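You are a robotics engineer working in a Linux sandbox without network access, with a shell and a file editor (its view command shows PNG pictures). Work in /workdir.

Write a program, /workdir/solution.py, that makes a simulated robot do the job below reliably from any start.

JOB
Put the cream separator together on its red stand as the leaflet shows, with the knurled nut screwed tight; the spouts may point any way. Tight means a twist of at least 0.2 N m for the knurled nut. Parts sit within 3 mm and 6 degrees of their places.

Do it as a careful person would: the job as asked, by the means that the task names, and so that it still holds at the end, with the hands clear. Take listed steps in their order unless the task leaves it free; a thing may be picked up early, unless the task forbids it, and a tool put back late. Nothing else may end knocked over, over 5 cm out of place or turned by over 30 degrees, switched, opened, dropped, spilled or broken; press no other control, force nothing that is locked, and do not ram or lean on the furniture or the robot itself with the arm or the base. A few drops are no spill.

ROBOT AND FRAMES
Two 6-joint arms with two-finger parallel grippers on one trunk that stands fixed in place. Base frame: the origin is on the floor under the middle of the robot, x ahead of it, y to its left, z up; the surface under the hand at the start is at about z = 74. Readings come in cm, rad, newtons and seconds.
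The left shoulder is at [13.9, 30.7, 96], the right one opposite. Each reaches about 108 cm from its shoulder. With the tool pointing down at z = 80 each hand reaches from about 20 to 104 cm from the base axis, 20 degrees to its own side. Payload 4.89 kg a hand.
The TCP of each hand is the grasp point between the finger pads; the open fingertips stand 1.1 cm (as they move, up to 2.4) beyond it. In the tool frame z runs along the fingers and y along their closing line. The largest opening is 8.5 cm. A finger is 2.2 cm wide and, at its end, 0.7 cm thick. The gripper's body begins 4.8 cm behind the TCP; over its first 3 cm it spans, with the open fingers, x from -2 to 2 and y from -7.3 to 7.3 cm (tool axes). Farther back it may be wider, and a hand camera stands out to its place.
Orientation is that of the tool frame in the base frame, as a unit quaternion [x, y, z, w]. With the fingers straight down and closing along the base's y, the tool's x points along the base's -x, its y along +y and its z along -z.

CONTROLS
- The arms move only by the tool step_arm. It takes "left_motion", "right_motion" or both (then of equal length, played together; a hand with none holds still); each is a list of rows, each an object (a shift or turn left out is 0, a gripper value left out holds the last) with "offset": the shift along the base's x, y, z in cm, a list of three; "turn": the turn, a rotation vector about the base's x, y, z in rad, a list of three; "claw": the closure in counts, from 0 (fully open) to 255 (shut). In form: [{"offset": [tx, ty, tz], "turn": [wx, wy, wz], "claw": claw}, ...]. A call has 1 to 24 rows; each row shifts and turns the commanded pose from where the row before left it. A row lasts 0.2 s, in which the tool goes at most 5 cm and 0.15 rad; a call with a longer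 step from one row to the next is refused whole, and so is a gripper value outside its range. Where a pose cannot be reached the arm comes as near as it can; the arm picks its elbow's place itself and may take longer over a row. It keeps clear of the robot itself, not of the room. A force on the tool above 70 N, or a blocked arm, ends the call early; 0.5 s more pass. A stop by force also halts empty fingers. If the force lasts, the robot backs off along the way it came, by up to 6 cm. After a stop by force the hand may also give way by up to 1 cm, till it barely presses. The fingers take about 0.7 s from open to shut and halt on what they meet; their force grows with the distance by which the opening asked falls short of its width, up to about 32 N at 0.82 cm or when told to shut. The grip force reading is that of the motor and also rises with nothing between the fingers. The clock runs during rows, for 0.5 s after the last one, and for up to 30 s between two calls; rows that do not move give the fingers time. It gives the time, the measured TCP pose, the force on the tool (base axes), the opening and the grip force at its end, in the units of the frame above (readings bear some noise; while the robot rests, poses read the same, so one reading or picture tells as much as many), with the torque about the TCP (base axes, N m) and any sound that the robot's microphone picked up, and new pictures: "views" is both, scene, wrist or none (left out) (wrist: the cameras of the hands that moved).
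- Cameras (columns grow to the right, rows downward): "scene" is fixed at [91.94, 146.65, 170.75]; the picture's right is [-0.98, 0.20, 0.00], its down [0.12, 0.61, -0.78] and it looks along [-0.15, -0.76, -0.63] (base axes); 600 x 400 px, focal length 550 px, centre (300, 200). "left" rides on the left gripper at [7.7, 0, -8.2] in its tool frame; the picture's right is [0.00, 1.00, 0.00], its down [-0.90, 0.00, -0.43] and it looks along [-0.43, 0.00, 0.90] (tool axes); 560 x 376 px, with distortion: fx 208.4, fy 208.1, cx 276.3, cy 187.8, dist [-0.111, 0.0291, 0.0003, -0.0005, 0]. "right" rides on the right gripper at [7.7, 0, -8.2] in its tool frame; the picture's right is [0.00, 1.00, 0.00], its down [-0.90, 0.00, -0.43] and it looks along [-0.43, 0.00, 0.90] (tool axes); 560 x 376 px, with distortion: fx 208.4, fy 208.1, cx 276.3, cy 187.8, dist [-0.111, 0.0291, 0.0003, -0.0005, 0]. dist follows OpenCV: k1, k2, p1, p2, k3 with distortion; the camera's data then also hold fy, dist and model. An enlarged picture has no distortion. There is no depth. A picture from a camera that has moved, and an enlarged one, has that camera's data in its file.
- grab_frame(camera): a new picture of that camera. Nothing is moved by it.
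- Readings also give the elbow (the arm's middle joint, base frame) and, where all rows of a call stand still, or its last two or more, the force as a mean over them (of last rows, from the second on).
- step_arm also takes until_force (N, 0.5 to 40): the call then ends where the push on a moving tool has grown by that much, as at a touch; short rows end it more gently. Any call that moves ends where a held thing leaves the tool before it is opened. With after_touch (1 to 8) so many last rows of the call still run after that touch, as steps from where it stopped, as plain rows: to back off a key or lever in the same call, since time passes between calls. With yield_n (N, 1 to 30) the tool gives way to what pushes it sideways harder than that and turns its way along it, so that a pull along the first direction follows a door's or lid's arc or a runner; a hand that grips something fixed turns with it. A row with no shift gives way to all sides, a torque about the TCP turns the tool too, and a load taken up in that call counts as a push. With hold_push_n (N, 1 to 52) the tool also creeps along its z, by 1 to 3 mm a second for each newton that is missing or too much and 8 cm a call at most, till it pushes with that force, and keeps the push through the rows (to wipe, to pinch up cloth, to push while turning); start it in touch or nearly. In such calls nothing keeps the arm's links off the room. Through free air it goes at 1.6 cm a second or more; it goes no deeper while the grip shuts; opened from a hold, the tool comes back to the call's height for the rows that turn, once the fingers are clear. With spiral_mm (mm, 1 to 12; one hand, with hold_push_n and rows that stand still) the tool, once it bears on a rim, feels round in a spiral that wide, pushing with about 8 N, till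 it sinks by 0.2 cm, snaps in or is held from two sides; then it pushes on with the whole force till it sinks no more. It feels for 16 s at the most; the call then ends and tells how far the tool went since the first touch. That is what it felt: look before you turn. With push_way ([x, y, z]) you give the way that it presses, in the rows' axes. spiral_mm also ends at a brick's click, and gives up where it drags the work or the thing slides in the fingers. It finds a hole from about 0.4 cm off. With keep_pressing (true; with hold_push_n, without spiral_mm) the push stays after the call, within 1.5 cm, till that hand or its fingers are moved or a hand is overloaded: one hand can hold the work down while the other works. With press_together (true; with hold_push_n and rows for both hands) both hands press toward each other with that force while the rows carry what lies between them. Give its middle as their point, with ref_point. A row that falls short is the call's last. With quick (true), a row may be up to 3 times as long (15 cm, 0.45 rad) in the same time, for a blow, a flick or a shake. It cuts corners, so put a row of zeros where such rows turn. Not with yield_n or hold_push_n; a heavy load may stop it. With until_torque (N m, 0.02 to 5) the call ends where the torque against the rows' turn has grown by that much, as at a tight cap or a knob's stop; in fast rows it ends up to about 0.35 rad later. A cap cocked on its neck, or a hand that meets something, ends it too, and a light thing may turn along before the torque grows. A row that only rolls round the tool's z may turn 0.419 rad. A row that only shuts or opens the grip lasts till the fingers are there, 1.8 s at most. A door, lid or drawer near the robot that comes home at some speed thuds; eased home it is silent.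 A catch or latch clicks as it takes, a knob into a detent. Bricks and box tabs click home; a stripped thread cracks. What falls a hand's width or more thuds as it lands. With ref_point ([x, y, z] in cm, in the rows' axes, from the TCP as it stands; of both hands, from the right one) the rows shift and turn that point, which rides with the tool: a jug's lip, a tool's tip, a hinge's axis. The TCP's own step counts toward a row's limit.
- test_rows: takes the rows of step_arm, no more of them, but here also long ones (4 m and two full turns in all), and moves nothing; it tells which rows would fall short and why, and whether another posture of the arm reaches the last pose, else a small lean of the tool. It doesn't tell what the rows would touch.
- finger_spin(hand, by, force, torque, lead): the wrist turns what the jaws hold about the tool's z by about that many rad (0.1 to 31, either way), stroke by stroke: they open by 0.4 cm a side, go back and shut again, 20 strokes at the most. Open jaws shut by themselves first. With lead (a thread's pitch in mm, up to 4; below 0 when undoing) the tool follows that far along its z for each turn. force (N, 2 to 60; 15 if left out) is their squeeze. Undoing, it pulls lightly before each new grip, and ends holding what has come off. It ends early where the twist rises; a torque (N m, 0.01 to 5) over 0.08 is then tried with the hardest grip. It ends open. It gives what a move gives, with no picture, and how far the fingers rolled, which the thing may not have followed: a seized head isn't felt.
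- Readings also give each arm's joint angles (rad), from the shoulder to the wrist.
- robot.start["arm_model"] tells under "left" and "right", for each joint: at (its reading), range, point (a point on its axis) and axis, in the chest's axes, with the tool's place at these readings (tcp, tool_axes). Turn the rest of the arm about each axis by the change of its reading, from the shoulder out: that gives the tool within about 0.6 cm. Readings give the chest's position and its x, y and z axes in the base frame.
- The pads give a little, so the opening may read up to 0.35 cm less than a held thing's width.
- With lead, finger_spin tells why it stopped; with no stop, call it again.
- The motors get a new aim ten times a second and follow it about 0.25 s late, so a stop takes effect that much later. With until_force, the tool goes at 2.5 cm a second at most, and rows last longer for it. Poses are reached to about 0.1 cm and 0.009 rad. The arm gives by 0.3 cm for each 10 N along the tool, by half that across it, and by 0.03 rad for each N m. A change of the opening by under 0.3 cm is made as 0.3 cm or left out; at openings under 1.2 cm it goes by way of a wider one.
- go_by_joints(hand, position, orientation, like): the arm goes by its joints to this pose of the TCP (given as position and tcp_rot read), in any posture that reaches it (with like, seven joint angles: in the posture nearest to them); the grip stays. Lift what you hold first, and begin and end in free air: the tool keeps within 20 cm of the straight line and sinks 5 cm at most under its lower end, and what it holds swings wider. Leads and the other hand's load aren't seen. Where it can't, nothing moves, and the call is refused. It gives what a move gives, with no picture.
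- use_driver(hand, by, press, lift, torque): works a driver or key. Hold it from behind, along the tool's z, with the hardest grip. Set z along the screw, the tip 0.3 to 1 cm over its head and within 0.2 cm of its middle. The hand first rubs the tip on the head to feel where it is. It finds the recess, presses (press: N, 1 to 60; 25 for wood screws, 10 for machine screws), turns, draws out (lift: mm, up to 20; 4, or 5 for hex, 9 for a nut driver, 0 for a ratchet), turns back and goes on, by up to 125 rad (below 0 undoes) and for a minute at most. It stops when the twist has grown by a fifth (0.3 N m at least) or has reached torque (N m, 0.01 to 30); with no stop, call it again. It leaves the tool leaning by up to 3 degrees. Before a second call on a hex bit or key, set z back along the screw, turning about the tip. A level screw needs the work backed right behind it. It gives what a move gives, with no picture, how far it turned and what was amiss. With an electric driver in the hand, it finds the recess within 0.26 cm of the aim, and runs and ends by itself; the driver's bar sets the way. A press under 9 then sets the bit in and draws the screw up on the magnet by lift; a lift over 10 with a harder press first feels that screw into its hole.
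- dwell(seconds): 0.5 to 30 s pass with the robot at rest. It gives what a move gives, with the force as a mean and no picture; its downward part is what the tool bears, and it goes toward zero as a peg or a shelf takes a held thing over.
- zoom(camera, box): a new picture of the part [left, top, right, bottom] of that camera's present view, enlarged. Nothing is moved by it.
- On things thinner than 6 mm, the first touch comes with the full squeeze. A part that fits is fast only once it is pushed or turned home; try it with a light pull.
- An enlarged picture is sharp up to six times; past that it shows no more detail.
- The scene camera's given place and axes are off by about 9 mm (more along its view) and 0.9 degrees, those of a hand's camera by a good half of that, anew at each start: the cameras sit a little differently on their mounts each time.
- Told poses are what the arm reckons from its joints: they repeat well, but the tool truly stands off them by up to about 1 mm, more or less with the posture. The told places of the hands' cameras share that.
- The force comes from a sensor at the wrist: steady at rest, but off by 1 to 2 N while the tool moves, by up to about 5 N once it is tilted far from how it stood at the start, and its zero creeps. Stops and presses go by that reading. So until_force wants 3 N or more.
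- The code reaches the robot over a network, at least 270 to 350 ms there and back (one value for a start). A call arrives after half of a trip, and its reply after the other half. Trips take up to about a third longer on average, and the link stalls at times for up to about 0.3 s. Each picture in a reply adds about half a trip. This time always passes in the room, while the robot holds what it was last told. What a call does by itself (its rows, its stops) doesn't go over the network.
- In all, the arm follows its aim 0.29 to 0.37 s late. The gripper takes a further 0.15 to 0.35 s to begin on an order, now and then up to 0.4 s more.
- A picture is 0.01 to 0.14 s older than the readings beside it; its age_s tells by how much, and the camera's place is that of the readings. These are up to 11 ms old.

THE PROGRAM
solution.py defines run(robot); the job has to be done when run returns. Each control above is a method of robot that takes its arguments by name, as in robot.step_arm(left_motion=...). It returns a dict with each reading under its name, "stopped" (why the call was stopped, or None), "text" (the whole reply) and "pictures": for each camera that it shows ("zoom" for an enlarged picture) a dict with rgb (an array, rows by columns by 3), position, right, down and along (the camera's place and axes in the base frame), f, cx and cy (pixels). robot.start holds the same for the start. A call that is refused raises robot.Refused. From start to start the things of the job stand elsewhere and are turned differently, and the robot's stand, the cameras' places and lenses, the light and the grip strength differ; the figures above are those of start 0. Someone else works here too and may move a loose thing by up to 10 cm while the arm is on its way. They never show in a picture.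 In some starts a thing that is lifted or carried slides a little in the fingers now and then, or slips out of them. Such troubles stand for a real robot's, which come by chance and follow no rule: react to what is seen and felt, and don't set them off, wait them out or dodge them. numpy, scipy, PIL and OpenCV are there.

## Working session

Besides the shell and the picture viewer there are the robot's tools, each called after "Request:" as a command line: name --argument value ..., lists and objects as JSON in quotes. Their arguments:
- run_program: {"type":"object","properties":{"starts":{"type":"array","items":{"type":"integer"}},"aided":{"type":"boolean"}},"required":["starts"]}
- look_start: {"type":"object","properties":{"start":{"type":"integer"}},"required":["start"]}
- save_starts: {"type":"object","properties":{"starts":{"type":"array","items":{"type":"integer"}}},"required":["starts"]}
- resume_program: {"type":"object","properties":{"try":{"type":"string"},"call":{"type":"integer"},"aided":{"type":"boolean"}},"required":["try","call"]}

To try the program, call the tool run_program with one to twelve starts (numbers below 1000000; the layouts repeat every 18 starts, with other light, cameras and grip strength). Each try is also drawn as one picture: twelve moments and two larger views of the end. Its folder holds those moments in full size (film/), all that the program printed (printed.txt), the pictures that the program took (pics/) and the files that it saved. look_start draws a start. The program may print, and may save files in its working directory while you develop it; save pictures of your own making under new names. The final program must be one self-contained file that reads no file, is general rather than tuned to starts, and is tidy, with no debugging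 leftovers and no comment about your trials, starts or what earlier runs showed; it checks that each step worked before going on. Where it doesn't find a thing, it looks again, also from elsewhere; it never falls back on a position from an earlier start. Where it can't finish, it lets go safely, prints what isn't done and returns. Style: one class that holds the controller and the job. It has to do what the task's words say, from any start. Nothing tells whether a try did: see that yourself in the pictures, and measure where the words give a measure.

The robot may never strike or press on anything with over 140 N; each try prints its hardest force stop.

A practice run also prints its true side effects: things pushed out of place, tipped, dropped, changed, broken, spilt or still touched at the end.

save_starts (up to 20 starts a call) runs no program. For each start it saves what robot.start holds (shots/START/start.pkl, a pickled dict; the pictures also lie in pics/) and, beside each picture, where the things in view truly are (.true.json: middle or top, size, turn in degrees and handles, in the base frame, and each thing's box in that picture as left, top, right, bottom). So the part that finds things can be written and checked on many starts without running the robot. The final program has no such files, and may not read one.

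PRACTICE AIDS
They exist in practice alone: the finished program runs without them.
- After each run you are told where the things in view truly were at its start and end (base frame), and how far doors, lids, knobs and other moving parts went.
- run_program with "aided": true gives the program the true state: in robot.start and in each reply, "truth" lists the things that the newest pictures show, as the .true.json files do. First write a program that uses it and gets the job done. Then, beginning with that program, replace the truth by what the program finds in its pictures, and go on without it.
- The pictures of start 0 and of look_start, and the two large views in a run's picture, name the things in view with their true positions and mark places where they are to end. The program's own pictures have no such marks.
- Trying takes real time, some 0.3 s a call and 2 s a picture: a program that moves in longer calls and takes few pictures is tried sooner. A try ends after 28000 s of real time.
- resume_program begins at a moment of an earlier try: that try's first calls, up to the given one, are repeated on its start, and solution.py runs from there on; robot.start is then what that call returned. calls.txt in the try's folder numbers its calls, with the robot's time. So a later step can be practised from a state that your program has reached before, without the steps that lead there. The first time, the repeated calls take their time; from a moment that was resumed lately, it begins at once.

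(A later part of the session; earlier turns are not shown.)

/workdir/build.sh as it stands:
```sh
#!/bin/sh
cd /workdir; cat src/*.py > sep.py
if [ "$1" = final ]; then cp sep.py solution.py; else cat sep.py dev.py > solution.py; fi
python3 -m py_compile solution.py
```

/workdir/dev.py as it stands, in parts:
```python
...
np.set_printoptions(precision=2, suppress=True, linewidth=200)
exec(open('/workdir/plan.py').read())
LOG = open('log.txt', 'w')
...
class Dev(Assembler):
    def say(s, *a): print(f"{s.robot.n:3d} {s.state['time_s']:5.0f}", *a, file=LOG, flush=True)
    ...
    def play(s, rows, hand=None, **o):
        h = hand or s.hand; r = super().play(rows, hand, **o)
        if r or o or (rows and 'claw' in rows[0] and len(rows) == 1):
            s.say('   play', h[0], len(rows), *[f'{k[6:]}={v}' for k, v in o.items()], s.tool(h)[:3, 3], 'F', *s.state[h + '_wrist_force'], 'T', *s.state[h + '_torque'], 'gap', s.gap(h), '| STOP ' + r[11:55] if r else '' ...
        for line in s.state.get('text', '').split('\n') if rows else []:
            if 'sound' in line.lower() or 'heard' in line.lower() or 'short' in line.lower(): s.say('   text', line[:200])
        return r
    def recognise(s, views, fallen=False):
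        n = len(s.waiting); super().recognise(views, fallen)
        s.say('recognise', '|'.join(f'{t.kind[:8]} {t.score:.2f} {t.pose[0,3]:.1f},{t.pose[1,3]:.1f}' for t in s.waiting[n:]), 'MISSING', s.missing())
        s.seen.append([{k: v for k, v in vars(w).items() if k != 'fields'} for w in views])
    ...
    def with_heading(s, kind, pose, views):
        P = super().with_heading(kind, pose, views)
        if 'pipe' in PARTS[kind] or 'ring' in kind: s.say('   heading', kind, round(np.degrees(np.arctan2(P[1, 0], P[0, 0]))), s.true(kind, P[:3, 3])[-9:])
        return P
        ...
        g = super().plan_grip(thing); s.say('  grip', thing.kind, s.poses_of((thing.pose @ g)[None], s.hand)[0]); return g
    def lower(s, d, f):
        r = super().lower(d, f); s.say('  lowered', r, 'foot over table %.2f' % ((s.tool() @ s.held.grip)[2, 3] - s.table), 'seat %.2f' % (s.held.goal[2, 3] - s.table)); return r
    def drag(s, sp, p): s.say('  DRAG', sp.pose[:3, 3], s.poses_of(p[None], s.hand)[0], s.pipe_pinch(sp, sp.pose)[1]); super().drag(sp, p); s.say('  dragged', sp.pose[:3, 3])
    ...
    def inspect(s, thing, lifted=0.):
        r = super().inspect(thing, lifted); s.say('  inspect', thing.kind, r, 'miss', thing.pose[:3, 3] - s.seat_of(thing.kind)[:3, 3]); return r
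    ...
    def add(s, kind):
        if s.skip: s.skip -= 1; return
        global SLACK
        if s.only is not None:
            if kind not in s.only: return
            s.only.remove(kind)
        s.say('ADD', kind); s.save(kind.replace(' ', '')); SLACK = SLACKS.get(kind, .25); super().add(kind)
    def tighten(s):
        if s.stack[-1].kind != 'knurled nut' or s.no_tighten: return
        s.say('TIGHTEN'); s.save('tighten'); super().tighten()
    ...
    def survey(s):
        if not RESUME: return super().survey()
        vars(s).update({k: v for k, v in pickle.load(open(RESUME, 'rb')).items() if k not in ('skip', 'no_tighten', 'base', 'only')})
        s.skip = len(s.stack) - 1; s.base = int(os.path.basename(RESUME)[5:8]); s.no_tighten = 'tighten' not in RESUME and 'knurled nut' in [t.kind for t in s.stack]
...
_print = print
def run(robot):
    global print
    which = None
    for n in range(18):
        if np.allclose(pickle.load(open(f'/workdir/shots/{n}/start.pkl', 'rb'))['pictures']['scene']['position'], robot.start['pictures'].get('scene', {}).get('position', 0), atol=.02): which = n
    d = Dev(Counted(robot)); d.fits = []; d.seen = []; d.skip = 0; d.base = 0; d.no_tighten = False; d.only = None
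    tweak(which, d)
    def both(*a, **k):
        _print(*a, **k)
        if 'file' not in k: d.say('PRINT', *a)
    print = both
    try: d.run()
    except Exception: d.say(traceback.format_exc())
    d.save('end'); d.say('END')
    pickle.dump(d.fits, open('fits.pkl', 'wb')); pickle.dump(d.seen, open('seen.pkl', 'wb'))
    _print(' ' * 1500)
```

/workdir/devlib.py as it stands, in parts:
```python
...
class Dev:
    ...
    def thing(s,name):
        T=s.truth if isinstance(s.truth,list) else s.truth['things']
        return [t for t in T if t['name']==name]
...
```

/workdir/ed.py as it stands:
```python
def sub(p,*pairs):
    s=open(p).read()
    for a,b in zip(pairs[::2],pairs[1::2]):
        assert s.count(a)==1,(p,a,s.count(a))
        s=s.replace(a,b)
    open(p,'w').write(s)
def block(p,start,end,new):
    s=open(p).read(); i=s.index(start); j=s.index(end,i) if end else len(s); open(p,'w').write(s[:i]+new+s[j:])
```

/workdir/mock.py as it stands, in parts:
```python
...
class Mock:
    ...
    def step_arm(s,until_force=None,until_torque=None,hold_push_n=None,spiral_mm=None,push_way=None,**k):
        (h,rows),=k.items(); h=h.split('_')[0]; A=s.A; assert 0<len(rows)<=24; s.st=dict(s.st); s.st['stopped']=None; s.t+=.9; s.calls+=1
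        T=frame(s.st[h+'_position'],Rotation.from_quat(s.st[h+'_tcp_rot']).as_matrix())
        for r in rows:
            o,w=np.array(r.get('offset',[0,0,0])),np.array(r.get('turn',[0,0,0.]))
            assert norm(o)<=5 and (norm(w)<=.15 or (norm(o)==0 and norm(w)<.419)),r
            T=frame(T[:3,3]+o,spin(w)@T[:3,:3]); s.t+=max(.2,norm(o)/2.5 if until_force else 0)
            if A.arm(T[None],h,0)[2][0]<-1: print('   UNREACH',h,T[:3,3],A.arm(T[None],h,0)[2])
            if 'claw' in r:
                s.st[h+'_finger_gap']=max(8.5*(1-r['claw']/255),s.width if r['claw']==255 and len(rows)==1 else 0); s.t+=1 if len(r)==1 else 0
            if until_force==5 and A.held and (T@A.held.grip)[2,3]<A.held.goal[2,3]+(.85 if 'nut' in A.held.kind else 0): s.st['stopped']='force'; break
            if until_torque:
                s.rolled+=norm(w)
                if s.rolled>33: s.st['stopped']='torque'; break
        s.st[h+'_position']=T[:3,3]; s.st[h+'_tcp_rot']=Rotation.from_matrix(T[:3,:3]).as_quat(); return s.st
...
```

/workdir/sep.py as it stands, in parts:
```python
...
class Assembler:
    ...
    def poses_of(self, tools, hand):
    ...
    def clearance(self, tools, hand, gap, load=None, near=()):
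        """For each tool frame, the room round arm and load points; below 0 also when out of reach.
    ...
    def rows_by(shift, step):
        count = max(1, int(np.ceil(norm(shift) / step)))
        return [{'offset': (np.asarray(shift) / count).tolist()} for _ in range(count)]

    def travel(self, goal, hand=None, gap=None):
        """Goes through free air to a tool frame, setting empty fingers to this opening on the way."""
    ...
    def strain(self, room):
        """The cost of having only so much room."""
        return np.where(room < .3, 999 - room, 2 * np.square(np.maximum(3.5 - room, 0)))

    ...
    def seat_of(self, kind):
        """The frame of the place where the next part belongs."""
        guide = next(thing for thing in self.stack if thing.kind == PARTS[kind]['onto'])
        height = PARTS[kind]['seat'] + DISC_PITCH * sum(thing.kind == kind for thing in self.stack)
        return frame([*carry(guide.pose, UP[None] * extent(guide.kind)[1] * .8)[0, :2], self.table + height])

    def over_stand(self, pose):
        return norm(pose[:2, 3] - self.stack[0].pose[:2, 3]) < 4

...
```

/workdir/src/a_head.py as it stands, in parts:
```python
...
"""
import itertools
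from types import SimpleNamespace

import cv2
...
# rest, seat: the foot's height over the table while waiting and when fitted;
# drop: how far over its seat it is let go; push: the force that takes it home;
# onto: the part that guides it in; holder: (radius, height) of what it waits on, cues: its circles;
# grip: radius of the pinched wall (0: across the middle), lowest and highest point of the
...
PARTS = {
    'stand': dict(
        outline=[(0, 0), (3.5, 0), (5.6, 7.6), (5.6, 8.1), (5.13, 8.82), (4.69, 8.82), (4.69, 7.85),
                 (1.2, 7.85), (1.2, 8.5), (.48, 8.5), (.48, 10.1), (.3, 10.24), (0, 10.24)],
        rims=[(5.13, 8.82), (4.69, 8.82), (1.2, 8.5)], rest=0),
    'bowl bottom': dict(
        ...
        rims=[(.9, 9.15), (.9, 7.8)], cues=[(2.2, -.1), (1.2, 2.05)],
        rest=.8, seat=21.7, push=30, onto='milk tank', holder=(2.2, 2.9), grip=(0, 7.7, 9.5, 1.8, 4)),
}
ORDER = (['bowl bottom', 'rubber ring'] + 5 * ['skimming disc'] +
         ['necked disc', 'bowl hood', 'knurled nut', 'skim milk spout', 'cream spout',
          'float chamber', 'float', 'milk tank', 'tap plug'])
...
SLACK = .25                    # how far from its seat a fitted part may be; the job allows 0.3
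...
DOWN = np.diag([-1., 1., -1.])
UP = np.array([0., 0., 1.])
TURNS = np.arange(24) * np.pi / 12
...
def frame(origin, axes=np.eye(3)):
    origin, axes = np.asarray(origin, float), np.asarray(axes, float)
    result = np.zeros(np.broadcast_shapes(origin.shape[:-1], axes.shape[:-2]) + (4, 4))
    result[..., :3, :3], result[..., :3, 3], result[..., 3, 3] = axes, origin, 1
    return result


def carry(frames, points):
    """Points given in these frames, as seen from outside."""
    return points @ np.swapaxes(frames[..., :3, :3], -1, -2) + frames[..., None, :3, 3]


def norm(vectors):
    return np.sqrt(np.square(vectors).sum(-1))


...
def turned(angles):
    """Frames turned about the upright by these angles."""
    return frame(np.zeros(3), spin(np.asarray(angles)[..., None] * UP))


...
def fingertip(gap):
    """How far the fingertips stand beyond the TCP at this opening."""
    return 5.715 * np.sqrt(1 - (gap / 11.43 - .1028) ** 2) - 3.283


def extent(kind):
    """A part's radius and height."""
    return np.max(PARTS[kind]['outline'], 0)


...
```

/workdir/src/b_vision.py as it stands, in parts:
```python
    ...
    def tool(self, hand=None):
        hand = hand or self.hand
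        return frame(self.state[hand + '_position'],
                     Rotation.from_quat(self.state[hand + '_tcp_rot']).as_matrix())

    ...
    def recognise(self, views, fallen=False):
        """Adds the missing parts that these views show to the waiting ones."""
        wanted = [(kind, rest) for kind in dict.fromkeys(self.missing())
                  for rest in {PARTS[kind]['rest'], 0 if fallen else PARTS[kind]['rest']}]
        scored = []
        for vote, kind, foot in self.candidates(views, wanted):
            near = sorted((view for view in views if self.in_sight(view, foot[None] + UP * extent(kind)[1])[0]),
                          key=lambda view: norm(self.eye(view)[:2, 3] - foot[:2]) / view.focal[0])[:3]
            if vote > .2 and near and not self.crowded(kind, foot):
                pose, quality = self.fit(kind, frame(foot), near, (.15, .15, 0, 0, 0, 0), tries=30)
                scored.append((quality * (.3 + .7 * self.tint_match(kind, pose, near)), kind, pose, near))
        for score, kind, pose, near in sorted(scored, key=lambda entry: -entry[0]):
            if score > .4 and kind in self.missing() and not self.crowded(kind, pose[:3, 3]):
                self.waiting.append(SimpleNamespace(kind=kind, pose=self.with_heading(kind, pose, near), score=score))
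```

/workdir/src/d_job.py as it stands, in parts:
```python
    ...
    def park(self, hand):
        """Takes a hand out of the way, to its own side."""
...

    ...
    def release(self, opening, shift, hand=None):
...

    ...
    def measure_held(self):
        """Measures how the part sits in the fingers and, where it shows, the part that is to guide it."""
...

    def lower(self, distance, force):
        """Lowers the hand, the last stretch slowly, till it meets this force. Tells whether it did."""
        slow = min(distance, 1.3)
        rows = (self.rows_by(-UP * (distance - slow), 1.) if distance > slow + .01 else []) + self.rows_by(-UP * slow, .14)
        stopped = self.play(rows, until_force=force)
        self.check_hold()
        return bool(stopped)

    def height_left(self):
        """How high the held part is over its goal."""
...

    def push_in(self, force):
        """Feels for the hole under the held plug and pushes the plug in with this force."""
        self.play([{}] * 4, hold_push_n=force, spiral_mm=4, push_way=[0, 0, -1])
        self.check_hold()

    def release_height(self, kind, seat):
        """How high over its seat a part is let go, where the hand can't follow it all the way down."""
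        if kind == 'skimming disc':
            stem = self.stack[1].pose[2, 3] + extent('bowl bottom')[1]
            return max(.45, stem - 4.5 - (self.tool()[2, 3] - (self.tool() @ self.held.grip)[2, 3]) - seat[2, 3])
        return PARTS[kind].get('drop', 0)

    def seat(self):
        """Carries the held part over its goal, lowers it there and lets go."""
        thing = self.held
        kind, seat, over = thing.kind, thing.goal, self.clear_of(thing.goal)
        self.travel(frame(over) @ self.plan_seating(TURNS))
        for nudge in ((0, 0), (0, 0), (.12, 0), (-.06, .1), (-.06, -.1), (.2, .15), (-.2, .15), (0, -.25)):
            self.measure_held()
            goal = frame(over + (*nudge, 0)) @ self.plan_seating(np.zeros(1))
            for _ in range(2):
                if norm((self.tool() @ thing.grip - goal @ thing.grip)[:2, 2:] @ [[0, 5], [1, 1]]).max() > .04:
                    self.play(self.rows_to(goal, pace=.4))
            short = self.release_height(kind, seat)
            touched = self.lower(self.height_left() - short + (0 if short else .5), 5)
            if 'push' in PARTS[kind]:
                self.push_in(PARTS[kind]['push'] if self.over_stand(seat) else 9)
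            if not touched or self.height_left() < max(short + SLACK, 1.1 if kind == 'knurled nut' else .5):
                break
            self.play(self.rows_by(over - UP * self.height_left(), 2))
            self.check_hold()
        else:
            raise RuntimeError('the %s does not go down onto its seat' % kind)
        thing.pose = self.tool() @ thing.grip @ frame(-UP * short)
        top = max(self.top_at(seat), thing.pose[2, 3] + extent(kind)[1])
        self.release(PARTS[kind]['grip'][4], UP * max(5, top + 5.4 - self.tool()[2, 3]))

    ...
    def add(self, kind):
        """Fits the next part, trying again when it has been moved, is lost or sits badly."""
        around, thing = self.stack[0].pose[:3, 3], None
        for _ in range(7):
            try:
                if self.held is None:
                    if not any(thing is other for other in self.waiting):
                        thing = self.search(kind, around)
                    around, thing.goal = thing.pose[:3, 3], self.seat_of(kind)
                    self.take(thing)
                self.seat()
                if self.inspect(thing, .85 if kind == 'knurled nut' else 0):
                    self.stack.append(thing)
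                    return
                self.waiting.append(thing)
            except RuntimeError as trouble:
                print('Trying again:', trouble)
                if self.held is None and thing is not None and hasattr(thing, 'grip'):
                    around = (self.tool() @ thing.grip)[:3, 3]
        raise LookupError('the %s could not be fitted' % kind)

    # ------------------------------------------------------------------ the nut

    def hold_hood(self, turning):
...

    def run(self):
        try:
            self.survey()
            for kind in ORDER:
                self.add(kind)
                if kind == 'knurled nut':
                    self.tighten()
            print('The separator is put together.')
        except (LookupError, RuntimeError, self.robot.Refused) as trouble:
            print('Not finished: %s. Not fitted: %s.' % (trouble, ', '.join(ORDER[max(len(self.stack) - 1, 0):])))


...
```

```bash
cd /workdir && cp -r src /tmp/src_012 && cat ed.py && cat > /tmp/e.py <<'EOF'
import sys; sys.path.insert(0,'/workdir')
from ed import *
H,D,V='src/a_head.py','src/d_job.py','src/b_vision.py'
sub(H,"rest=.8, seat=21.7, push=30, onto='milk tank'","rest=.8, seat=22.3, onto='milk tank'",
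 "# drop: how far over its seat it is let go; push: the force that takes it home;\n# onto: the part that guides it in; holder:","# drop: how far over its seat it is let go; onto: the part that guides it in;\n# holder:")
block(D,"    def push_in(self, force):","    def release_height(",'''    def enter_tube(self):
        """Pushes the held plug into the tank's tube, feeling for the tube if the plug stands on its rim."""
        self.lower(self.height_left() + .5, 12)
        if self.height_left() > 1.4:
            self.play([{}] * 4, hold_push_n=12, spiral_mm=3, push_way=[0, 0, -1])
        self.measure_held()
        return self.height_left() < 1.45

    def set_down(self):
        """Lowers the held part from over its goal. Tells whether it gets there."""
        kind, seat = self.held.kind, self.held.goal
        if kind == 'tap plug' and self.over_stand(seat):
            return self.enter_tube()
        short = self.release_height(kind, seat)
        touched = self.lower(self.height_left() - short + (0 if short else .5), 5)
        return not touched or self.height_left() < max(short + SLACK, 1.1 if kind == 'knurled nut' else .5)

''')
sub(D,'''            short = self.release_height(kind, seat)
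            touched = self.lower(self.height_left() - short + (0 if short else .5), 5)
            if 'push' in PARTS[kind]:
                self.push_in(PARTS[kind]['push'] if self.over_stand(seat) else 9)
            if not touched or self.height_left() < max(short + SLACK, 1.1 if kind == 'knurled nut' else .5):
                break
''','''            if self.set_down():
                break
''',
"thing.pose = self.tool() @ thing.grip @ frame(-UP * short)","thing.pose = self.tool() @ thing.grip @ frame(-UP * self.release_height(kind, seat))",
'''                if self.inspect(thing, .85 if kind == 'knurled nut' else 0):
''','''                if kind == 'tap plug':
                    self.press_home(thing)
                if kind == 'tap plug' or self.inspect(thing, .85 if kind == 'knurled nut' else 0):
''')
sub(D,"    # ------------------------------------------------------------------ the nut\n",'''    def press_home(self, plug):
        """Presses the plug home with the shut fingertips, after setting it upright if it leans.

        It is never lifted again, for it would take the tank along.
        """
        seat, height = self.seat_of(plug.kind), extent(plug.kind)[1]
        for attempt in range(4):
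            top = carry(plug.pose, height * UP[None])[0]
            over = frame(top + 5 * UP) @ turned(TURNS) @ frame(np.zeros(3), DOWN)
            yaws = self.poses_of(np.concatenate([self.tool()[None], over]), self.hand)[:, 3]
            room = self.clearance(frame(-5 * UP) @ over, self.hand, 4)
            over = over[np.argmin(self.strain(room) + np.abs(yaws[1:] - yaws[0]))]
            lean = (seat[:3, 3] - top) * (1, 1, 0)
            if attempt and norm(lean) > .25:
                self.travel(over, gap=4)
                self.play(self.rows_by(-4.7 * UP, 1), until_force=8)
                self.play([{'claw': 255}])
                self.play(self.rows_by(lean, .1))
                self.release(4, 5 * UP)
                over = frame(lean) @ over
            self.travel(over, gap=0)
            self.lower(5 - fingertip(0) + top[2] - seat[2, 3] - height + 1.8, 38, 4)
            self.play(self.rows_by(5 * UP, 1.5))
            if self.inspect(plug):
                return
        raise LookupError('the plug does not sit upright in the tank')

    # ------------------------------------------------------------------ the nut
''',
"    def lower(self, distance, force):","    def lower(self, distance, force, slow=1.3):",
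"slow = min(distance, 1.3)","slow = min(distance, slow)",
"self.lower(self.height_left() + .5, 12)","self.lower(self.height_left() + .5, 12, 2.5)")
block(D,"    def run(self):","\n\ndef run(robot):",'''    def stand_back(self):
        """Puts down what is still held, where it was taken, and takes both hands clear."""
        if self.held:
            self.held.goal = self.held.pose
            with suppress(RuntimeError, self.robot.Refused):
                self.seat()
        with suppress(RuntimeError, self.robot.Refused):
            if self.held:
                self.lower(self.tool()[2, 3] - self.table, 5)
                self.release(PARTS[self.held.kind]['grip'][4], 10 * UP)
        for hand in (self.hand, self.helper):
            with suppress(RuntimeError, self.robot.Refused):
                self.park(hand)

    def run(self):
        try:
            self.survey()
            for kind in ORDER:
                self.add(kind)
                if kind == 'knurled nut':
                    self.tighten()
            print('The separator is put together.')
        except (LookupError, RuntimeError, self.robot.Refused) as trouble:
            print('Not finished: %s. Not fitted: %s.' % (trouble, ', '.join(ORDER[max(len(self.stack) - 1, 0):])))
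        self.stand_back()
''')
sub(H,"import itertools\n","import itertools\nfrom contextlib import suppress\n")
sub(V,"pose=self.with_heading(kind, pose, near), score=score))","pose=self.with_heading(kind, pose, near)))")
sub('dev.py',"{t.kind[:8]} {t.score:.2f} ","{t.kind[:8]} ","    def lower(s, d, f):\n        r = super().lower(d, f); s.say('  lowered', r, 'foot over table %.2f' % ((s.tool() @ s.held.grip)[2, 3] - s.table), 'seat %.2f' % (s.held.goal[2, 3] - s.table)); return r",
"    def lower(s, d, f, slow=1.3):\n        r = super().lower(d, f, slow)\n        if s.held: s.say('  lowered', r, 'foot over table %.2f' % ((s.tool() @ s.held.grip)[2, 3] - s.table), 'seat %.2f' % (s.held.goal[2, 3] - s.table))\n        return r")
sub('mock.py',"if until_force==5 and A.held","if until_force in (5,12) and A.held")
EOF
python3 /tmp/e.py && cat > plan.py <<'EOF'
RESUME = None
SLACKS = {}
def tweak(which, d): pass
EOF
./build.sh && timeout 550 python3 mock.py 0 2>&1 | cut -c1-900
```

```text
def sub(p,*pairs):
    s=open(p).read()
    for a,b in zip(pairs[::2],pairs[1::2]):
        assert s.count(a)==1,(p,a,s.count(a))
        s=s.replace(a,b)
    open(p,'w').write(s)
def block(p,start,end,new):
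    s=open(p).read(); i=s.index(start); j=s.index(end,i) if end else len(s); open(p,'w').write(s[:i]+new+s[j:])
The separator is put together.
0 t=574 calls=163 cpu=8 bowl bot y-0.7 t-0.0 r6.8|rubber r y0.8 t-0.8 r1.6|skimming y0.0 t-0.0 r3.9|skimming y0.3 t-0.0 r4.2|skimming y0.0 t-0.0 r3.8|skimming y0.3 t-0.0 r4.3|skimming y-0.3 t-0.0 r4.2|necked d y-0.3 t-0.0 r5.6|bowl hoo y0.0 t-0.0 r3.2|knurled  y0.5 t-0.0 r4.2|HOLD y0.00 t1.2 r1.1|stroke 5.9|skim mil y-2.4 t-0.8 r6.9|cream sp y-0.1 t-0.0 r5.1|float ch y-0.1 t-0.0 r4.6|float y-0.5 t-0.0 r1.6|milk tan y-0.5 t-0.0 r12.4|tap plug y-0.6 t-0.0 r9.5
```

```bash
cd /workdir && python3 - <<'EOF'
from ed import *
sub('src/d_job.py',"""        rows = (self.rows_by(-UP * (distance - slow), 1.) if distance > slow + .01 else []) + self.rows_by(-UP * slow, .14)
        stopped = self.play(rows, until_force=force)
""","""        rows = self.rows_by(-UP * (distance - slow), 1.5) + self.rows_by(-UP * slow, max(.14, slow / 18))
        stopped = self.play(rows, until_force=force)
""")
EOF
./build.sh; awk '$1>=36 && $1<=50' runs/010_start8/log.txt | cut -c1-210; echo; awk '$1>=70 && $1<=100' runs/011_start7/log.txt | cut -c1-200
```

```text
 36    76    fit skim milk spout q0.97 [113.16  50.2   74.01] d [-0.06  0.01  0.01] tilt [ 0. -0.] TRUE [111.0, 48.1] [74.0, 81.1] tilt 0
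 37    76   grip skim milk spout [110.87  45.37  82.24   2.88  -0.     0.8 ]
 39    79    fit skim milk spout q0.98 [113.15  50.16  74.02] d [-0.01 -0.03  0.01] tilt [ 0. -0.] TRUE [111.0, 48.1] [74.0, 81.1] tilt 0
 42    84    play l 4 {'until_force': 8} [110.84  45.36  82.22] F [0.2, 1.1, -0.8] T [-0.1, -0.03, -0.15] gap 1.89 
 43    86    play l 1 {} [110.83  45.34  82.25] F [0.2, 0.5, 0.1] T [-0.22, 0.0, -0.17] gap 0.64 
 45    90    play l 19 {} [95.99 45.   97.99] F [0.1, 1.9, -0.8] T [-0.18, -0.04, -0.22] gap 0.0 | STOP stopped in row 7 (left hand): the held thing left the tool; the commanded pose is now the measured one
 45    90 PRINT Trying again: the skim milk spout slipped from the fingers
 49    98 recognise  MISSING ['skim milk spout']

 70   132    play r 5 force=8 [104.73 -27.35  81.91] F -0.9 -2.8 0.5 T 0.31 -0.06 0.2 gap 2.45 
 71   134    play r 1 [104.72 -27.38  81.97] F -0.2 -2.4 1.7 T 0.25 -0.05 0.17 gap 0.36 
 74   140    fit milk tank q0.85 [ 72.19 -25.82  91.7 ] d [-0.4   0.09 -0.15] tilt [-0.1  0.5] TRUE [ 72.  -25.9] [91.6, 99.7] tilt 0 yaw -175.0
 77   146    play r 12 force=5 [ 65.97 -32.04  96.92] F -1.6 -2.5 -1.8 T 0.11 -0.01 0.23 gap 0.36 
 77   146   lowered False foot over table 14.93 seat 14.75
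 79   149    fit milk tank q0.89 [ 72.48 -26.    88.63] d [-0.05 -0.05 -0.12] tilt [0.  0.2] TRUE [ 72.3 -26.1] [88.7, 96.6] tilt 0 yaw -175.0
 79   149   inspect milk tank True miss [-0.05 -0.05 -0.12]
 79   149 ADD tap plug
 79   149   grip tap plug [ 31.93 -31.28  84.92   2.36  -0.     0.  ]
 81   153    fit tap plug q0.67 [ 31.88 -31.22  74.81] d [-0.05  0.06  0.01] tilt [-0.  0.] TRUE [ 31.8 -31.2] [74.8, 84.3] tilt 0 yaw 159.0
 83   158    play r 4 force=8 [ 31.89 -31.21  84.97] F -0.6 -0.7 1.4 T 0.06 -0.08 0.01 gap 4.0 
 84   160    play r 1 [ 31.89 -31.21  84.87] F -0.5 -0.5 1.2 T 0.01 -0.03 0.0 gap 1.8 
 87   167    fit tap plug q0.76 [ 72.59 -26.13  99.26] d [ 0.05 -0.08  0.15] tilt [-0.7  0.3] TRUE [ 72.5 -26.1] [99.2, 108.7] tilt 0 yaw 159.0
 89   173    play r 19 force=5 [ 72.37 -26.06 101.32] F -0.1 -1.1 0.5 T 0.07 0.0 0.0 gap 1.8 | STOP row 9 (right hand): the force on the tool ch
 89   173   lowered True foot over table 17.31 seat 15.45
 91   175    fit tap plug q0.66 [ 72.43 -26.05  99.09] d [0.02 0.01 0.  ] tilt [-0.2  0.1] TRUE [ 72.4 -26. ] [99.0, 108.6] tilt 0 yaw 159.0
 94   182    play r 19 force=5 [ 72.44 -26.14 101.33] F -0.6 -0.8 -2.9 T 0.1 -0.08 0.01 gap 1.8 | STOP row 9 (right hand): the force on the tool ch
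 94   182   lowered True foot over table 17.32 seat 15.45
 96   184    fit tap plug q0.64 [ 72.48 -26.07  99.05] d [ 0.    0.02 -0.  ] tilt [-0.   0.1] TRUE [ 72.4 -26.1] [99.0, 108.5] tilt 1 yaw 159.0
 98   190    play r 19 force=5 [ 72.55 -26.11 101.33] F -0.7 -1.0 -1.6 T 0.1 -0.12 0.04 gap 1.8 | STOP row 9 (right hand): the force on the tool ch
 98   190   lowered True foot over table 17.32 seat 15.45
100   192    fit tap plug q0.65 [ 72.67 -26.04  99.05] d [ 0.   -0.02  0.  ] tilt [-0.2 -0.1] TRUE [ 72.6 -26. ] [99.0, 108.5] tilt 1 yaw 159.0
```

Request:
run_program --starts '[18,20,21,22,23,24,25,27,32,33,34,35]' --aided true

```text
start 18: the program ran to its end; ended at 693 s after 290 calls; force stops 0; side effects: none; picture: runs/013_start18/film.png
truly, at the start (base frame, cm): bowl bottom middle [57.4, 40.1, 78.6], turned -145.0 degrees; rubber ring middle [61.5, 5.4, 76.1], turned -134.0 degrees; skimming disc middle [42.2, 26.6, 77.5], turned -135.0 degrees; skimming disc middle [36.2, 20.6, 77.5], turned -135.0 degrees; skimming disc middle [30.2, 14.5, 77.5], turned -135.0 degrees; skimming disc middle [48.2, 20.7, 77.5], turned -135.0 degrees; skimming disc middle [42.2, 14.6, 77.5], turned -135.0 degrees; necked disc middle [36.3, 8.6, 78.2], turned -135.0 degrees; bowl hood middle [62.9, 21.2, 77.6], turned -120.0 degrees; skim milk spout middle [108.9, 44.1, 77.5], turned -140.0 degrees; cream spout middle [85.5, 40.4, 75.6], turned 42.0 degrees; float chamber middle [77.0, 56.8, 76.3], turned -142.0 degrees; float middle [66.0, 44.8, 75.4], turned -146.0 degrees; milk tank middle [90.5, 67.5, 77.9], turned -135.0 degrees; tap plug middle [49.9, 0.2, 79.5], turned -109.0 degrees; knurled nut middle [59.0, -7.2, 74.6], turned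 -169.0 degrees
truly, at the end (base frame, cm): bowl bottom middle [69.7, 32.8, 87.1], turned -147.0 degrees; bowl hood middle [69.7, 32.7, 86.8], turned -120.0 degrees; skim milk spout middle [67.8, 30.6, 85.6], turned -127.0 degrees; cream spout middle [71.4, 34.6, 90.1], turned 43.0 degrees; float chamber middle [69.6, 32.8, 93.4], turned -159.0 degrees; float middle [69.8, 33.0, 94.0], turned -146.0 degrees; milk tank middle [69.7, 32.8, 99.0], turned -137.0 degrees; tap plug middle [69.7, 32.9, 101.1], turned -110.0 degrees; knurled nut middle [69.7, 32.8, 91.0], turned -176.0 degrees
Trying again: the knurled nut is not where it was
The separator is put together.

start 20: the program ran to its end; ended at 691 s after 306 calls; force stops 0; side effects: none; picture: runs/013_start20/film.png
truly, at the start (base frame, cm): bowl bottom middle [52.1, 33.4, 78.6], turned -113.0 degrees; rubber ring middle [62.0, 1.5, 76.1], turned -138.0 degrees; skimming disc middle [40.8, 23.2, 77.5], turned -138.0 degrees; skimming disc middle [34.5, 17.5, 77.5], turned -138.0 degrees; skimming disc middle [28.1, 11.9, 77.5], turned -138.0 degrees; skimming disc middle [46.5, 16.8, 77.5], turned -138.0 degrees; skimming disc middle [40.1, 11.2, 77.5], turned -138.0 degrees; necked disc middle [33.8, 5.5, 78.2], turned -138.0 degrees; bowl hood middle [59.4, 25.1, 77.6], turned -136.0 degrees; skim milk spout middle [110.3, 41.8, 77.5], turned -116.0 degrees; cream spout middle [88.1, 42.0, 75.6], turned 45.0 degrees; float chamber middle [77.0, 54.1, 76.3], turned -142.0 degrees; float middle [67.2, 46.2, 75.4], turned -131.0 degrees; milk tank middle [91.2, 67.5, 77.9], turned -136.0 degrees; tap plug middle [48.8, 5.0, 79.5], turned -166.0 degrees; knurled nut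 middle [54.7, -11.9, 74.6], turned -166.0 degrees
truly, at the end (base frame, cm): skim milk spout middle [69.0, 30.0, 85.6], turned -102.0 degrees; cream spout middle [71.2, 34.6, 90.1], turned 45.0 degrees; float chamber middle [69.5, 32.8, 93.4], turned -126.0 degrees; float middle [69.4, 32.9, 94.0], turned -131.0 degrees; milk tank middle [69.6, 32.8, 99.0], turned -133.0 degrees; tap plug middle [69.6, 32.8, 101.1], turned -166.0 degrees
Trying again: the fingers did not close on the bowl bottom
Trying again: the bowl bottom is not where it was
Trying again: the knurled nut slipped from the fingers
The separator is put together.

start 21: the program ran to its end; ended at 118 s after 62 calls; force stops 0; side effects: none; picture: runs/013_start21/film.png
truly, at the start (base frame, cm): bowl bottom middle [60.6, -14.4, 78.6], turned -174.0 degrees; rubber ring middle [46.9, -34.3, 76.1], turned 175.0 degrees; skimming disc middle [48.5, -14.4, 77.5], turned 174.0 degrees; skimming disc middle [40.1, -13.5, 77.5], turned 174.0 degrees; skimming disc middle [31.6, -12.7, 77.5], turned 174.0 degrees; skimming disc middle [47.7, -22.8, 77.5], turned 174.0 degrees; skimming disc middle [39.3, -22.0, 77.5], turned 174.0 degrees; necked disc middle [30.8, -21.2, 78.2], turned 174.0 degrees; bowl hood middle [59.8, -34.0, 77.6], turned -157.0 degrees; skim milk spout middle [109.6, -50.7, 77.5], turned 176.0 degrees; cream spout middle [91.8, -32.7, 75.6], turned 7.0 degrees; float chamber middle [93.4, -14.8, 76.3], turned -174.0 degrees; float middle [77.4, -16.2, 75.4], turned -147.0 degrees; milk tank middle [111.6, -21.3, 77.9], turned 176.0 degrees; tap plug middle [33.9, -40.8, 79.5], turned -158.0 degrees; knurled nut middle [39.8, -51.5, 74.6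], turned 150.0 degrees
truly, at the end (base frame, cm): bowl bottom middle [72.5, -26.0, 87.1], turned -174.0 degrees; rubber ring middle [46.9, -34.3, 76.1], turned 175.0 degrees; skimming disc middle [48.5, -14.4, 77.5], turned 174.0 degrees; skimming disc middle [40.1, -13.5, 77.5], turned 174.0 degrees; skimming disc middle [31.6, -12.7, 77.5], turned 174.0 degrees; skimming disc middle [47.7, -22.8, 77.5], turned 174.0 degrees; skimming disc middle [39.3, -22.0, 77.5], turned 174.0 degrees; necked disc middle [30.8, -21.2, 78.2], turned 174.0 degrees; bowl hood middle [59.8, -34.0, 77.6], turned -157.0 degrees; skim milk spout middle [109.6, -50.7, 77.5], turned 176.0 degrees; cream spout middle [91.8, -32.7, 75.6], turned 7.0 degrees; float chamber middle [93.4, -14.8, 76.3], turned -174.0 degrees; float middle [77.4, -16.2, 75.4], turned -147.0 degrees; milk tank middle [111.6, -21.3, 77.9], turned 176.0 degrees; tap plug middle [33.9, -40.8, 79.5], turned -158.0 degrees; knurled nut middle [39.8, -51.5, 74.6], turned 150.0 degrees
Trying again: the right hand did not get where it should
Trying again: the right hand did not get where it should
Trying again: the right hand did not get where it should
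Trying again: the right hand did not get where it should
Trying again: the right hand did not get where it should
Trying again: the right hand did not get where it should
Trying again: the right hand did not get where it should
Not finished: the rubber ring could not be fitted. Not fitted: rubber ring, skimming disc, skimming disc, skimming disc, skimming disc, skimming disc, necked disc, bowl hood, knurled nut, skim milk spout, cream spout, float chamber, float, milk tank, tap plug.

start 22: the program ran to its end; ended at 777 s after 314 calls; force stops 0; side effects: none; picture: runs/013_start22/film.png
truly, at the start (base frame, cm): bowl bottom middle [60.5, -15.5, 78.6], turned -156.0 degrees; rubber ring middle [44.8, -39.7, 76.1], turned -177.0 degrees; skimming disc middle [46.6, -15.5, 77.5], turned 176.0 degrees; skimming disc middle [38.1, -14.9, 77.5], turned 176.0 degrees; skimming disc middle [29.6, -14.4, 77.5], turned 176.0 degrees; skimming disc middle [46.1, -24.0, 77.5], turned 176.0 degrees; skimming disc middle [37.6, -23.4, 77.5], turned 176.0 degrees; necked disc middle [29.1, -22.9, 78.2], turned 176.0 degrees; bowl hood middle [59.3, -30.7, 77.6], turned -178.0 degrees; skim milk spout middle [108.0, -50.8, 77.5], turned -162.0 degrees; cream spout middle [90.5, -29.3, 75.6], turned 4.0 degrees; float chamber middle [91.9, -13.6, 76.3], turned 170.0 degrees; float middle [76.7, -16.0, 75.4], turned 169.0 degrees; milk tank middle [112.0, -27.2, 77.9], turned 179.0 degrees; tap plug middle [34.8, -33.0, 79.5], turned -155.0 degrees; knurled nut middle [42.8, -58.6, 74.6], turned -176.0 degrees
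truly, at the end (base frame, cm): bowl bottom middle [72.5, -26.0, 87.1], turned -171.0 degrees; rubber ring middle [72.5, -26.0, 83.0], turned -157.0 degrees; skimming disc middle [72.5, -26.0, 85.4], turned -168.0 degrees; skimming disc middle [72.5, -26.0, 86.4], turned -153.0 degrees; skimming disc middle [72.5, -26.0, 86.9], turned 175.0 degrees; skimming disc middle [72.5, -26.1, 85.0], turned 172.0 degrees; skimming disc middle [72.5, -26.0, 85.9], turned -171.0 degrees; necked disc middle [72.5, -26.0, 88.1], turned 173.0 degrees; bowl hood middle [72.5, -26.0, 86.8], turned -176.0 degrees; skim milk spout middle [70.1, -24.4, 85.6], turned 145.0 degrees; cream spout middle [74.8, -25.2, 90.1], turned 19.0 degrees; float chamber middle [72.4, -26.0, 93.4], turned 155.0 degrees; float middle [72.6, -25.9, 94.0], turned 169.0 degrees; milk tank middle [72.4, -25.9, 99.0], turned 178.0 degrees; tap plug middle [72.5, -25.9, 101.1], turned -151.0 degrees; knurled nut middle [72.5, -26.0, 91.0], turned -177.0 degrees
The separator is put together.

start 23: the program ran to its end; ended at 666 s after 279 calls; force stops 0; side effects: none; picture: runs/013_start23/film.png
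truly, at the start (base frame, cm): bowl bottom middle [52.8, 32.1, 78.6], turned -108.0 degrees; rubber ring middle [60.4, 2.0, 76.1], turned -130.0 degrees; skimming disc middle [41.7, 21.2, 77.5], turned -131.0 degrees; skimming disc middle [36.1, 14.8, 77.5], turned -131.0 degrees; skimming disc middle [30.6, 8.3, 77.5], turned -131.0 degrees; skimming disc middle [48.1, 15.7, 77.5], turned -131.0 degrees; skimming disc middle [42.6, 9.2, 77.5], turned -131.0 degrees; necked disc middle [37.0, 2.8, 78.2], turned -131.0 degrees; bowl hood middle [64.0, 22.3, 77.6], turned -141.0 degrees; skim milk spout middle [106.4, 53.1, 77.5], turned -136.0 degrees; cream spout middle [84.7, 40.0, 75.6], turned 49.0 degrees; float chamber middle [77.2, 55.5, 76.3], turned -139.0 degrees; float middle [57.5, 42.8, 75.4], turned -118.0 degrees; milk tank middle [92.3, 66.1, 77.9], turned -133.0 degrees; tap plug middle [50.3, -3.6, 79.5], turned -104.0 degrees; knurled nut middle [61.5, -14.5, 74.6], turned -141.0 degrees
truly, at the end (base frame, cm): bowl bottom middle [69.6, 32.8, 87.1], turned -94.0 degrees; bowl hood middle [69.6, 32.9, 86.8], turned -141.0 degrees; skim milk spout middle [66.8, 32.2, 85.6], turned -168.0 degrees; cream spout middle [71.3, 34.6, 90.1], turned 49.0 degrees; float chamber middle [69.6, 32.7, 93.4], turned -124.0 degrees; milk tank middle [69.6, 32.7, 99.0], turned -129.0 degrees; tap plug middle [69.7, 32.7, 101.0], turned -104.0 degrees; knurled nut middle [69.6, 32.8, 91.0], turned -145.0 degrees
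The separator is put together.

start 24: the program ran to its end; ended at 657 s after 283 calls; force stops 0; side effects: none; picture: runs/013_start24/film.png
truly, at the start (base frame, cm): bowl bottom middle [51.1, 33.6, 78.6], turned -164.0 degrees; rubber ring middle [66.1, 2.9, 76.1], turned -109.0 degrees; skimming disc middle [42.3, 21.5, 77.5], turned -135.0 degrees; skimming disc middle [36.3, 15.5, 77.5], turned -135.0 degrees; skimming disc middle [30.3, 9.4, 77.5], turned -135.0 degrees; skimming disc middle [48.3, 15.5, 77.5], turned -135.0 degrees; skimming disc middle [42.3, 9.5, 77.5], turned -135.0 degrees; necked disc middle [36.4, 3.4, 78.2], turned -135.0 degrees; bowl hood middle [60.5, 20.3, 77.6], turned -132.0 degrees; skim milk spout middle [108.4, 52.0, 77.5], turned -135.0 degrees; cream spout middle [83.1, 42.2, 75.6], turned 50.0 degrees; float chamber middle [76.4, 57.3, 76.3], turned -147.0 degrees; float middle [63.8, 42.3, 75.4], turned -149.0 degrees; milk tank middle [93.7, 65.4, 77.9], turned -139.0 degrees; tap plug middle [52.8, 0.3, 79.5], turned -148.0 degrees; knurled nut middle [44.9, -9.7, 74.6], turned -99.0 degrees
truly, at the end (base frame, cm): bowl bottom middle [69.6, 33.0, 87.1], turned -165.0 degrees; bowl hood middle [69.6, 32.9, 86.8], turned -133.0 degrees; skim milk spout middle [67.1, 31.4, 85.6], turned -148.0 degrees; cream spout middle [70.7, 35.2, 90.1], turned 65.0 degrees; float chamber middle [69.6, 33.0, 93.4], turned -160.0 degrees; float middle [69.6, 33.1, 94.0], turned -149.0 degrees; milk tank middle [69.5, 33.1, 99.0], turned -137.0 degrees; tap plug middle [69.6, 33.1, 101.1], turned -148.0 degrees; knurled nut middle [69.6, 33.0, 91.0], turned -102.0 degrees
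The separator is put together.

start 25: the program ran to its end; ended at 806 s after 326 calls; force stops 0; side effects: none; picture: runs/013_start25/film.png
truly, at the start (base frame, cm): bowl bottom middle [58.6, -11.2, 78.6], turned -172.0 degrees; rubber ring middle [45.9, -36.6, 76.1], turned -178.0 degrees; skimming disc middle [43.5, -13.1, 77.5], turned -180.0 degrees; skimming disc middle [35.0, -13.1, 77.5], turned -180.0 degrees; skimming disc middle [26.5, -13.1, 77.5], turned -180.0 degrees; skimming disc middle [43.5, -21.6, 77.5], turned -180.0 degrees; skimming disc middle [35.0, -21.6, 77.5], turned -180.0 degrees; necked disc middle [26.5, -21.6, 78.2], turned -180.0 degrees; bowl hood middle [56.7, -24.5, 77.6], turned -151.0 degrees; skim milk spout middle [108.5, -51.9, 77.5], turned -159.0 degrees; cream spout middle [93.0, -32.2, 75.6], turned -6.0 degrees; float chamber middle [92.1, -14.1, 76.3], turned -169.0 degrees; float middle [78.6, -9.8, 75.4], turned -179.0 degrees; milk tank middle [111.4, -21.6, 77.9], turned -177.0 degrees; tap plug middle [31.8, -31.3, 79.5], turned 159.0 degrees; knurled nut middle [35.8, -49.7, 74.6], turned -144.0 degrees
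truly, at the end (base frame, cm): bowl bottom middle [72.5, -26.0, 87.1], turned -171.0 degrees; rubber ring middle [72.5, -25.9, 83.0], turned -147.0 degrees; skimming disc middle [72.6, -26.0, 85.4], turned -147.0 degrees; skimming disc middle [72.5, -26.0, 86.4], turned -147.0 degrees; skimming disc middle [72.6, -26.0, 85.0], turned 174.0 degrees; skimming disc middle [72.5, -26.0, 85.9], turned -168.0 degrees; bowl hood middle [72.6, -26.1, 86.8], turned -156.0 degrees; skim milk spout middle [71.8, -23.2, 85.6], turned 104.0 degrees; cream spout middle [74.8, -26.9, 90.1], turned -22.0 degrees; float chamber middle [72.4, -26.1, 93.4], turned -154.0 degrees; float middle [72.4, -26.1, 94.0], turned -180.0 degrees; milk tank middle [72.5, -26.1, 99.0], turned 180.0 degrees; tap plug middle [72.6, -26.0, 101.1], turned 159.0 degrees; separator leaflet middle [73.8, -51.0, 87.3], turned 180.0 degrees; ring rest middle [45.9, -36.6, 75.0], turned -178.0 degrees
Trying again: the skim milk spout slipped from the fingers
The separator is put together.

start 27: the program ran to its end; ended at 737 s after 318 calls; force stops 0; side effects: none; picture: runs/013_start27/film.png
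truly, at the start (base frame, cm): bowl bottom middle [53.7, 35.5, 78.6], turned -150.0 degrees; rubber ring middle [56.3, 5.5, 76.1], turned -132.0 degrees; skimming disc middle [41.3, 23.8, 77.5], turned -124.0 degrees; skimming disc middle [36.5, 16.8, 77.5], turned -124.0 degrees; skimming disc middle [31.7, 9.8, 77.5], turned -124.0 degrees; skimming disc middle [48.3, 19.0, 77.5], turned -124.0 degrees; skimming disc middle [43.5, 12.0, 77.5], turned -124.0 degrees; necked disc middle [38.7, 5.0, 78.2], turned -124.0 degrees; bowl hood middle [64.4, 21.4, 77.6], turned -156.0 degrees; skim milk spout middle [110.2, 41.8, 77.5], turned -104.0 degrees; cream spout middle [85.0, 46.6, 75.6], turned 46.0 degrees; float chamber middle [72.2, 54.1, 76.3], turned -132.0 degrees; float middle [62.8, 42.4, 75.4], turned -111.0 degrees; milk tank middle [91.4, 67.3, 77.9], turned -131.0 degrees; tap plug middle [49.0, -3.2, 79.5], turned -155.0 degrees; knurled nut middle [52.7, -15.0, 74.6], turned -169.0 degrees
truly, at the end (base frame, cm): bowl hood middle [69.6, 32.9, 86.8], turned -157.0 degrees; skim milk spout middle [68.8, 30.1, 85.6], turned -105.0 degrees; cream spout middle [71.1, 34.8, 90.1], turned 48.0 degrees; float chamber middle [69.4, 32.9, 93.4], turned -111.0 degrees; float middle [69.6, 32.7, 94.0], turned -113.0 degrees; milk tank middle [69.3, 32.9, 99.0], turned -131.0 degrees; tap plug middle [69.2, 32.8, 101.1], turned -154.0 degrees; knurled nut middle [69.6, 32.9, 91.0], turned -171.0 degrees
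Trying again: the fingers did not close on the bowl bottom
Trying again: the bowl bottom is not where it was
Trying again: the knurled nut slipped from the fingers
The separator is put together.

start 32: the program ran to its end; ended at 723 s after 314 calls; force stops 0; side effects: none; picture: runs/013_start32/film.png
truly, at the start (base frame, cm): bowl bottom middle [57.6, 36.3, 78.6], turned -111.0 degrees; rubber ring middle [58.4, 6.0, 76.1], turned -131.0 degrees; skimming disc middle [42.1, 22.5, 77.5], turned -131.0 degrees; skimming disc middle [36.5, 16.0, 77.5], turned -131.0 degrees; skimming disc middle [31.0, 9.6, 77.5], turned -131.0 degrees; skimming disc middle [48.5, 16.9, 77.5], turned -131.0 degrees; skimming disc middle [42.9, 10.5, 77.5], turned -131.0 degrees; necked disc middle [37.4, 4.0, 78.2], turned -131.0 degrees; bowl hood middle [61.8, 20.3, 77.6], turned -151.0 degrees; skim milk spout middle [110.1, 42.4, 77.5], turned -153.0 degrees; cream spout middle [85.3, 42.8, 75.6], turned 43.0 degrees; float chamber middle [77.4, 55.9, 76.3], turned -124.0 degrees; float middle [66.3, 45.2, 75.4], turned -114.0 degrees; milk tank middle [93.2, 66.1, 77.9], turned -133.0 degrees; tap plug middle [59.2, -7.2, 79.5], turned -140.0 degrees; knurled nut middle [43.2, -7.6, 74.6], turned -124.0 degrees
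truly, at the end (base frame, cm): skim milk spout middle [67.0, 31.6, 85.6], turned -157.0 degrees; cream spout middle [71.1, 34.8, 90.1], turned 54.0 degrees; float chamber middle [69.7, 32.9, 93.4], turned -126.0 degrees; float middle [69.6, 32.9, 94.0], turned -117.0 degrees; milk tank middle [69.7, 32.8, 99.0], turned -129.0 degrees; tap plug middle [69.8, 32.9, 101.0], turned -140.0 degrees
Trying again: the fingers did not close on the float chamber
Trying again: the float chamber is not where it was
Trying again: the float slipped from the fingers
The separator is put together.

start 33: the program ran to its end; ended at 680 s after 281 calls; force stops 0; side effects: none; picture: runs/013_start33/film.png
truly, at the start (base frame, cm): bowl bottom middle [48.2, 30.4, 78.6], turned -140.0 degrees; rubber ring middle [57.7, 6.0, 76.1], turned -135.0 degrees; skimming disc middle [42.6, 19.5, 77.5], turned -137.0 degrees; skimming disc middle [36.4, 13.7, 77.5], turned -137.0 degrees; skimming disc middle [30.2, 7.9, 77.5], turned -137.0 degrees; skimming disc middle [48.4, 13.4, 77.5], turned -137.0 degrees; skimming disc middle [42.2, 7.5, 77.5], turned -137.0 degrees; necked disc middle [36.0, 1.7, 78.2], turned -137.0 degrees; bowl hood middle [64.9, 20.2, 77.6], turned -171.0 degrees; skim milk spout middle [107.6, 42.9, 77.5], turned -139.0 degrees; cream spout middle [85.8, 43.6, 75.6], turned 66.0 degrees; float chamber middle [77.4, 58.2, 76.3], turned -131.0 degrees; float middle [57.4, 37.1, 75.4], turned -166.0 degrees; milk tank middle [95.2, 65.0, 77.9], turned -138.0 degrees; tap plug middle [53.9, -6.5, 79.5], turned -132.0 degrees; knurled nut middle [57.9, -11.2, 74.6], turned -169.0 degrees
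truly, at the end (base frame, cm): bowl hood middle [69.6, 32.8, 86.8], turned -172.0 degrees; skim milk spout middle [68.1, 30.5, 85.6], turned -123.0 degrees; cream spout middle [70.7, 35.2, 90.1], turned 67.0 degrees; float chamber middle [69.7, 33.0, 93.4], turned -115.0 degrees; milk tank middle [69.7, 33.1, 99.0], turned -139.0 degrees; tap plug middle [69.8, 33.0, 101.1], turned -132.0 degrees
The separator is put together.

start 34: the program ran to its end; ended at 434 s after 232 calls; force stops 0; side effects: none; picture: runs/013_start34/film.png
truly, at the start (base frame, cm): bowl bottom middle [53.7, 32.5, 78.6], turned -135.0 degrees; rubber ring middle [62.5, 4.4, 76.1], turned -130.0 degrees; skimming disc middle [41.0, 24.7, 77.5], turned -131.0 degrees; skimming disc middle [35.4, 18.3, 77.5], turned -131.0 degrees; skimming disc middle [29.8, 11.9, 77.5], turned -131.0 degrees; skimming disc middle [47.4, 19.2, 77.5], turned -131.0 degrees; skimming disc middle [41.8, 12.7, 77.5], turned -131.0 degrees; necked disc middle [36.2, 6.3, 78.2], turned -131.0 degrees; bowl hood middle [62.0, 24.5, 77.6], turned -158.0 degrees; skim milk spout middle [107.5, 51.9, 77.5], turned -141.0 degrees; cream spout middle [85.5, 43.0, 75.6], turned 46.0 degrees; float chamber middle [77.0, 55.4, 76.3], turned -155.0 degrees; float middle [64.2, 49.5, 75.4], turned -137.0 degrees; milk tank middle [92.5, 66.9, 77.9], turned -129.0 degrees; tap plug middle [45.8, -1.1, 79.5], turned -141.0 degrees; knurled nut middle [59.1, -6.6, 74.6], turned -161.0 degrees
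truly, at the end (base frame, cm): bowl bottom middle [69.7, 32.8, 87.1], turned -135.0 degrees; rubber ring middle [69.7, 32.9, 83.0], turned -129.0 degrees; skimming disc middle [69.7, 32.8, 85.0], turned -157.0 degrees; skimming disc middle [69.6, 32.9, 86.4], turned -131.0 degrees; skimming disc middle [47.3, 19.5, 78.0], turned -144.0 degrees; necked disc middle [36.2, 6.3, 78.2], turned -131.0 degrees; bowl hood middle [62.0, 24.5, 77.6], turned -158.0 degrees; skim milk spout middle [107.5, 51.9, 77.5], turned -141.0 degrees; cream spout middle [85.5, 43.0, 75.6], turned 46.0 degrees; float chamber middle [77.0, 55.4, 76.3], turned -155.0 degrees; float middle [64.2, 49.5, 75.4], turned -137.0 degrees; milk tank middle [92.5, 66.9, 77.9], turned -129.0 degrees; tap plug middle [45.8, -1.1, 79.5], turned -141.0 degrees; knurled nut middle [59.1, -6.6, 74.6], turned -161.0 degrees
Trying again: the skimming disc slipped from the fingers
Trying again: the skimming disc is not where it was
Trying again: the skimming disc is not where it was
Trying again: the skimming disc is not where it was
Trying again: the skimming disc is not where it was
Trying again: the skimming disc is not where it was
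Trying again: the skimming disc is not where it was
Trying again: the skimming disc is not where it was
Not finished: the skimming disc could not be fitted. Not fitted: skimming disc, necked disc, bowl hood, knurled nut, skim milk spout, cream spout, float chamber, float, milk tank, tap plug.

start 35: the program ran to its end; ended at 686 s after 291 calls; force stops 0; side effects: none; picture: runs/013_start35/film.png
truly, at the start (base frame, cm): bowl bottom middle [54.9, 34.7, 78.6], turned -111.0 degrees; rubber ring middle [64.1, 3.6, 76.1], turned -109.0 degrees; skimming disc middle [42.1, 21.0, 77.5], turned -134.0 degrees; skimming disc middle [36.2, 14.8, 77.5], turned -134.0 degrees; skimming disc middle [30.4, 8.7, 77.5], turned -134.0 degrees; skimming disc middle [48.2, 15.1, 77.5], turned -134.0 degrees; skimming disc middle [42.4, 8.9, 77.5], turned -134.0 degrees; necked disc middle [36.5, 2.8, 78.2], turned -134.0 degrees; bowl hood middle [61.4, 23.1, 77.6], turned -165.0 degrees; skim milk spout middle [109.7, 48.6, 77.5], turned -133.0 degrees; cream spout middle [84.4, 42.4, 75.6], turned 37.0 degrees; float chamber middle [72.3, 54.4, 76.3], turned -130.0 degrees; float middle [66.8, 41.8, 75.4], turned -149.0 degrees; milk tank middle [91.9, 68.1, 77.9], turned -139.0 degrees; tap plug middle [51.3, -3.4, 79.5], turned -150.0 degrees; knurled nut middle [56.3, -10.1, 74.6], turned -156.0 degrees
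truly, at the end (base frame, cm): bowl bottom middle [69.6, 32.9, 87.1], turned -113.0 degrees; bowl hood middle [69.5, 32.9, 86.8], turned -166.0 degrees; skim milk spout middle [69.0, 30.0, 85.6], turned -104.0 degrees; cream spout middle [72.0, 33.8, 90.1], turned 21.0 degrees; float chamber middle [69.6, 32.9, 93.4], turned -115.0 degrees; float middle [69.6, 32.9, 94.0], turned -149.0 degrees; milk tank middle [69.6, 32.8, 99.0], turned -139.0 degrees; tap plug middle [69.7, 32.8, 101.1], turned -150.0 degrees; knurled nut middle [69.6, 32.9, 91.0], turned -164.0 degrees
The separator is put together.
```

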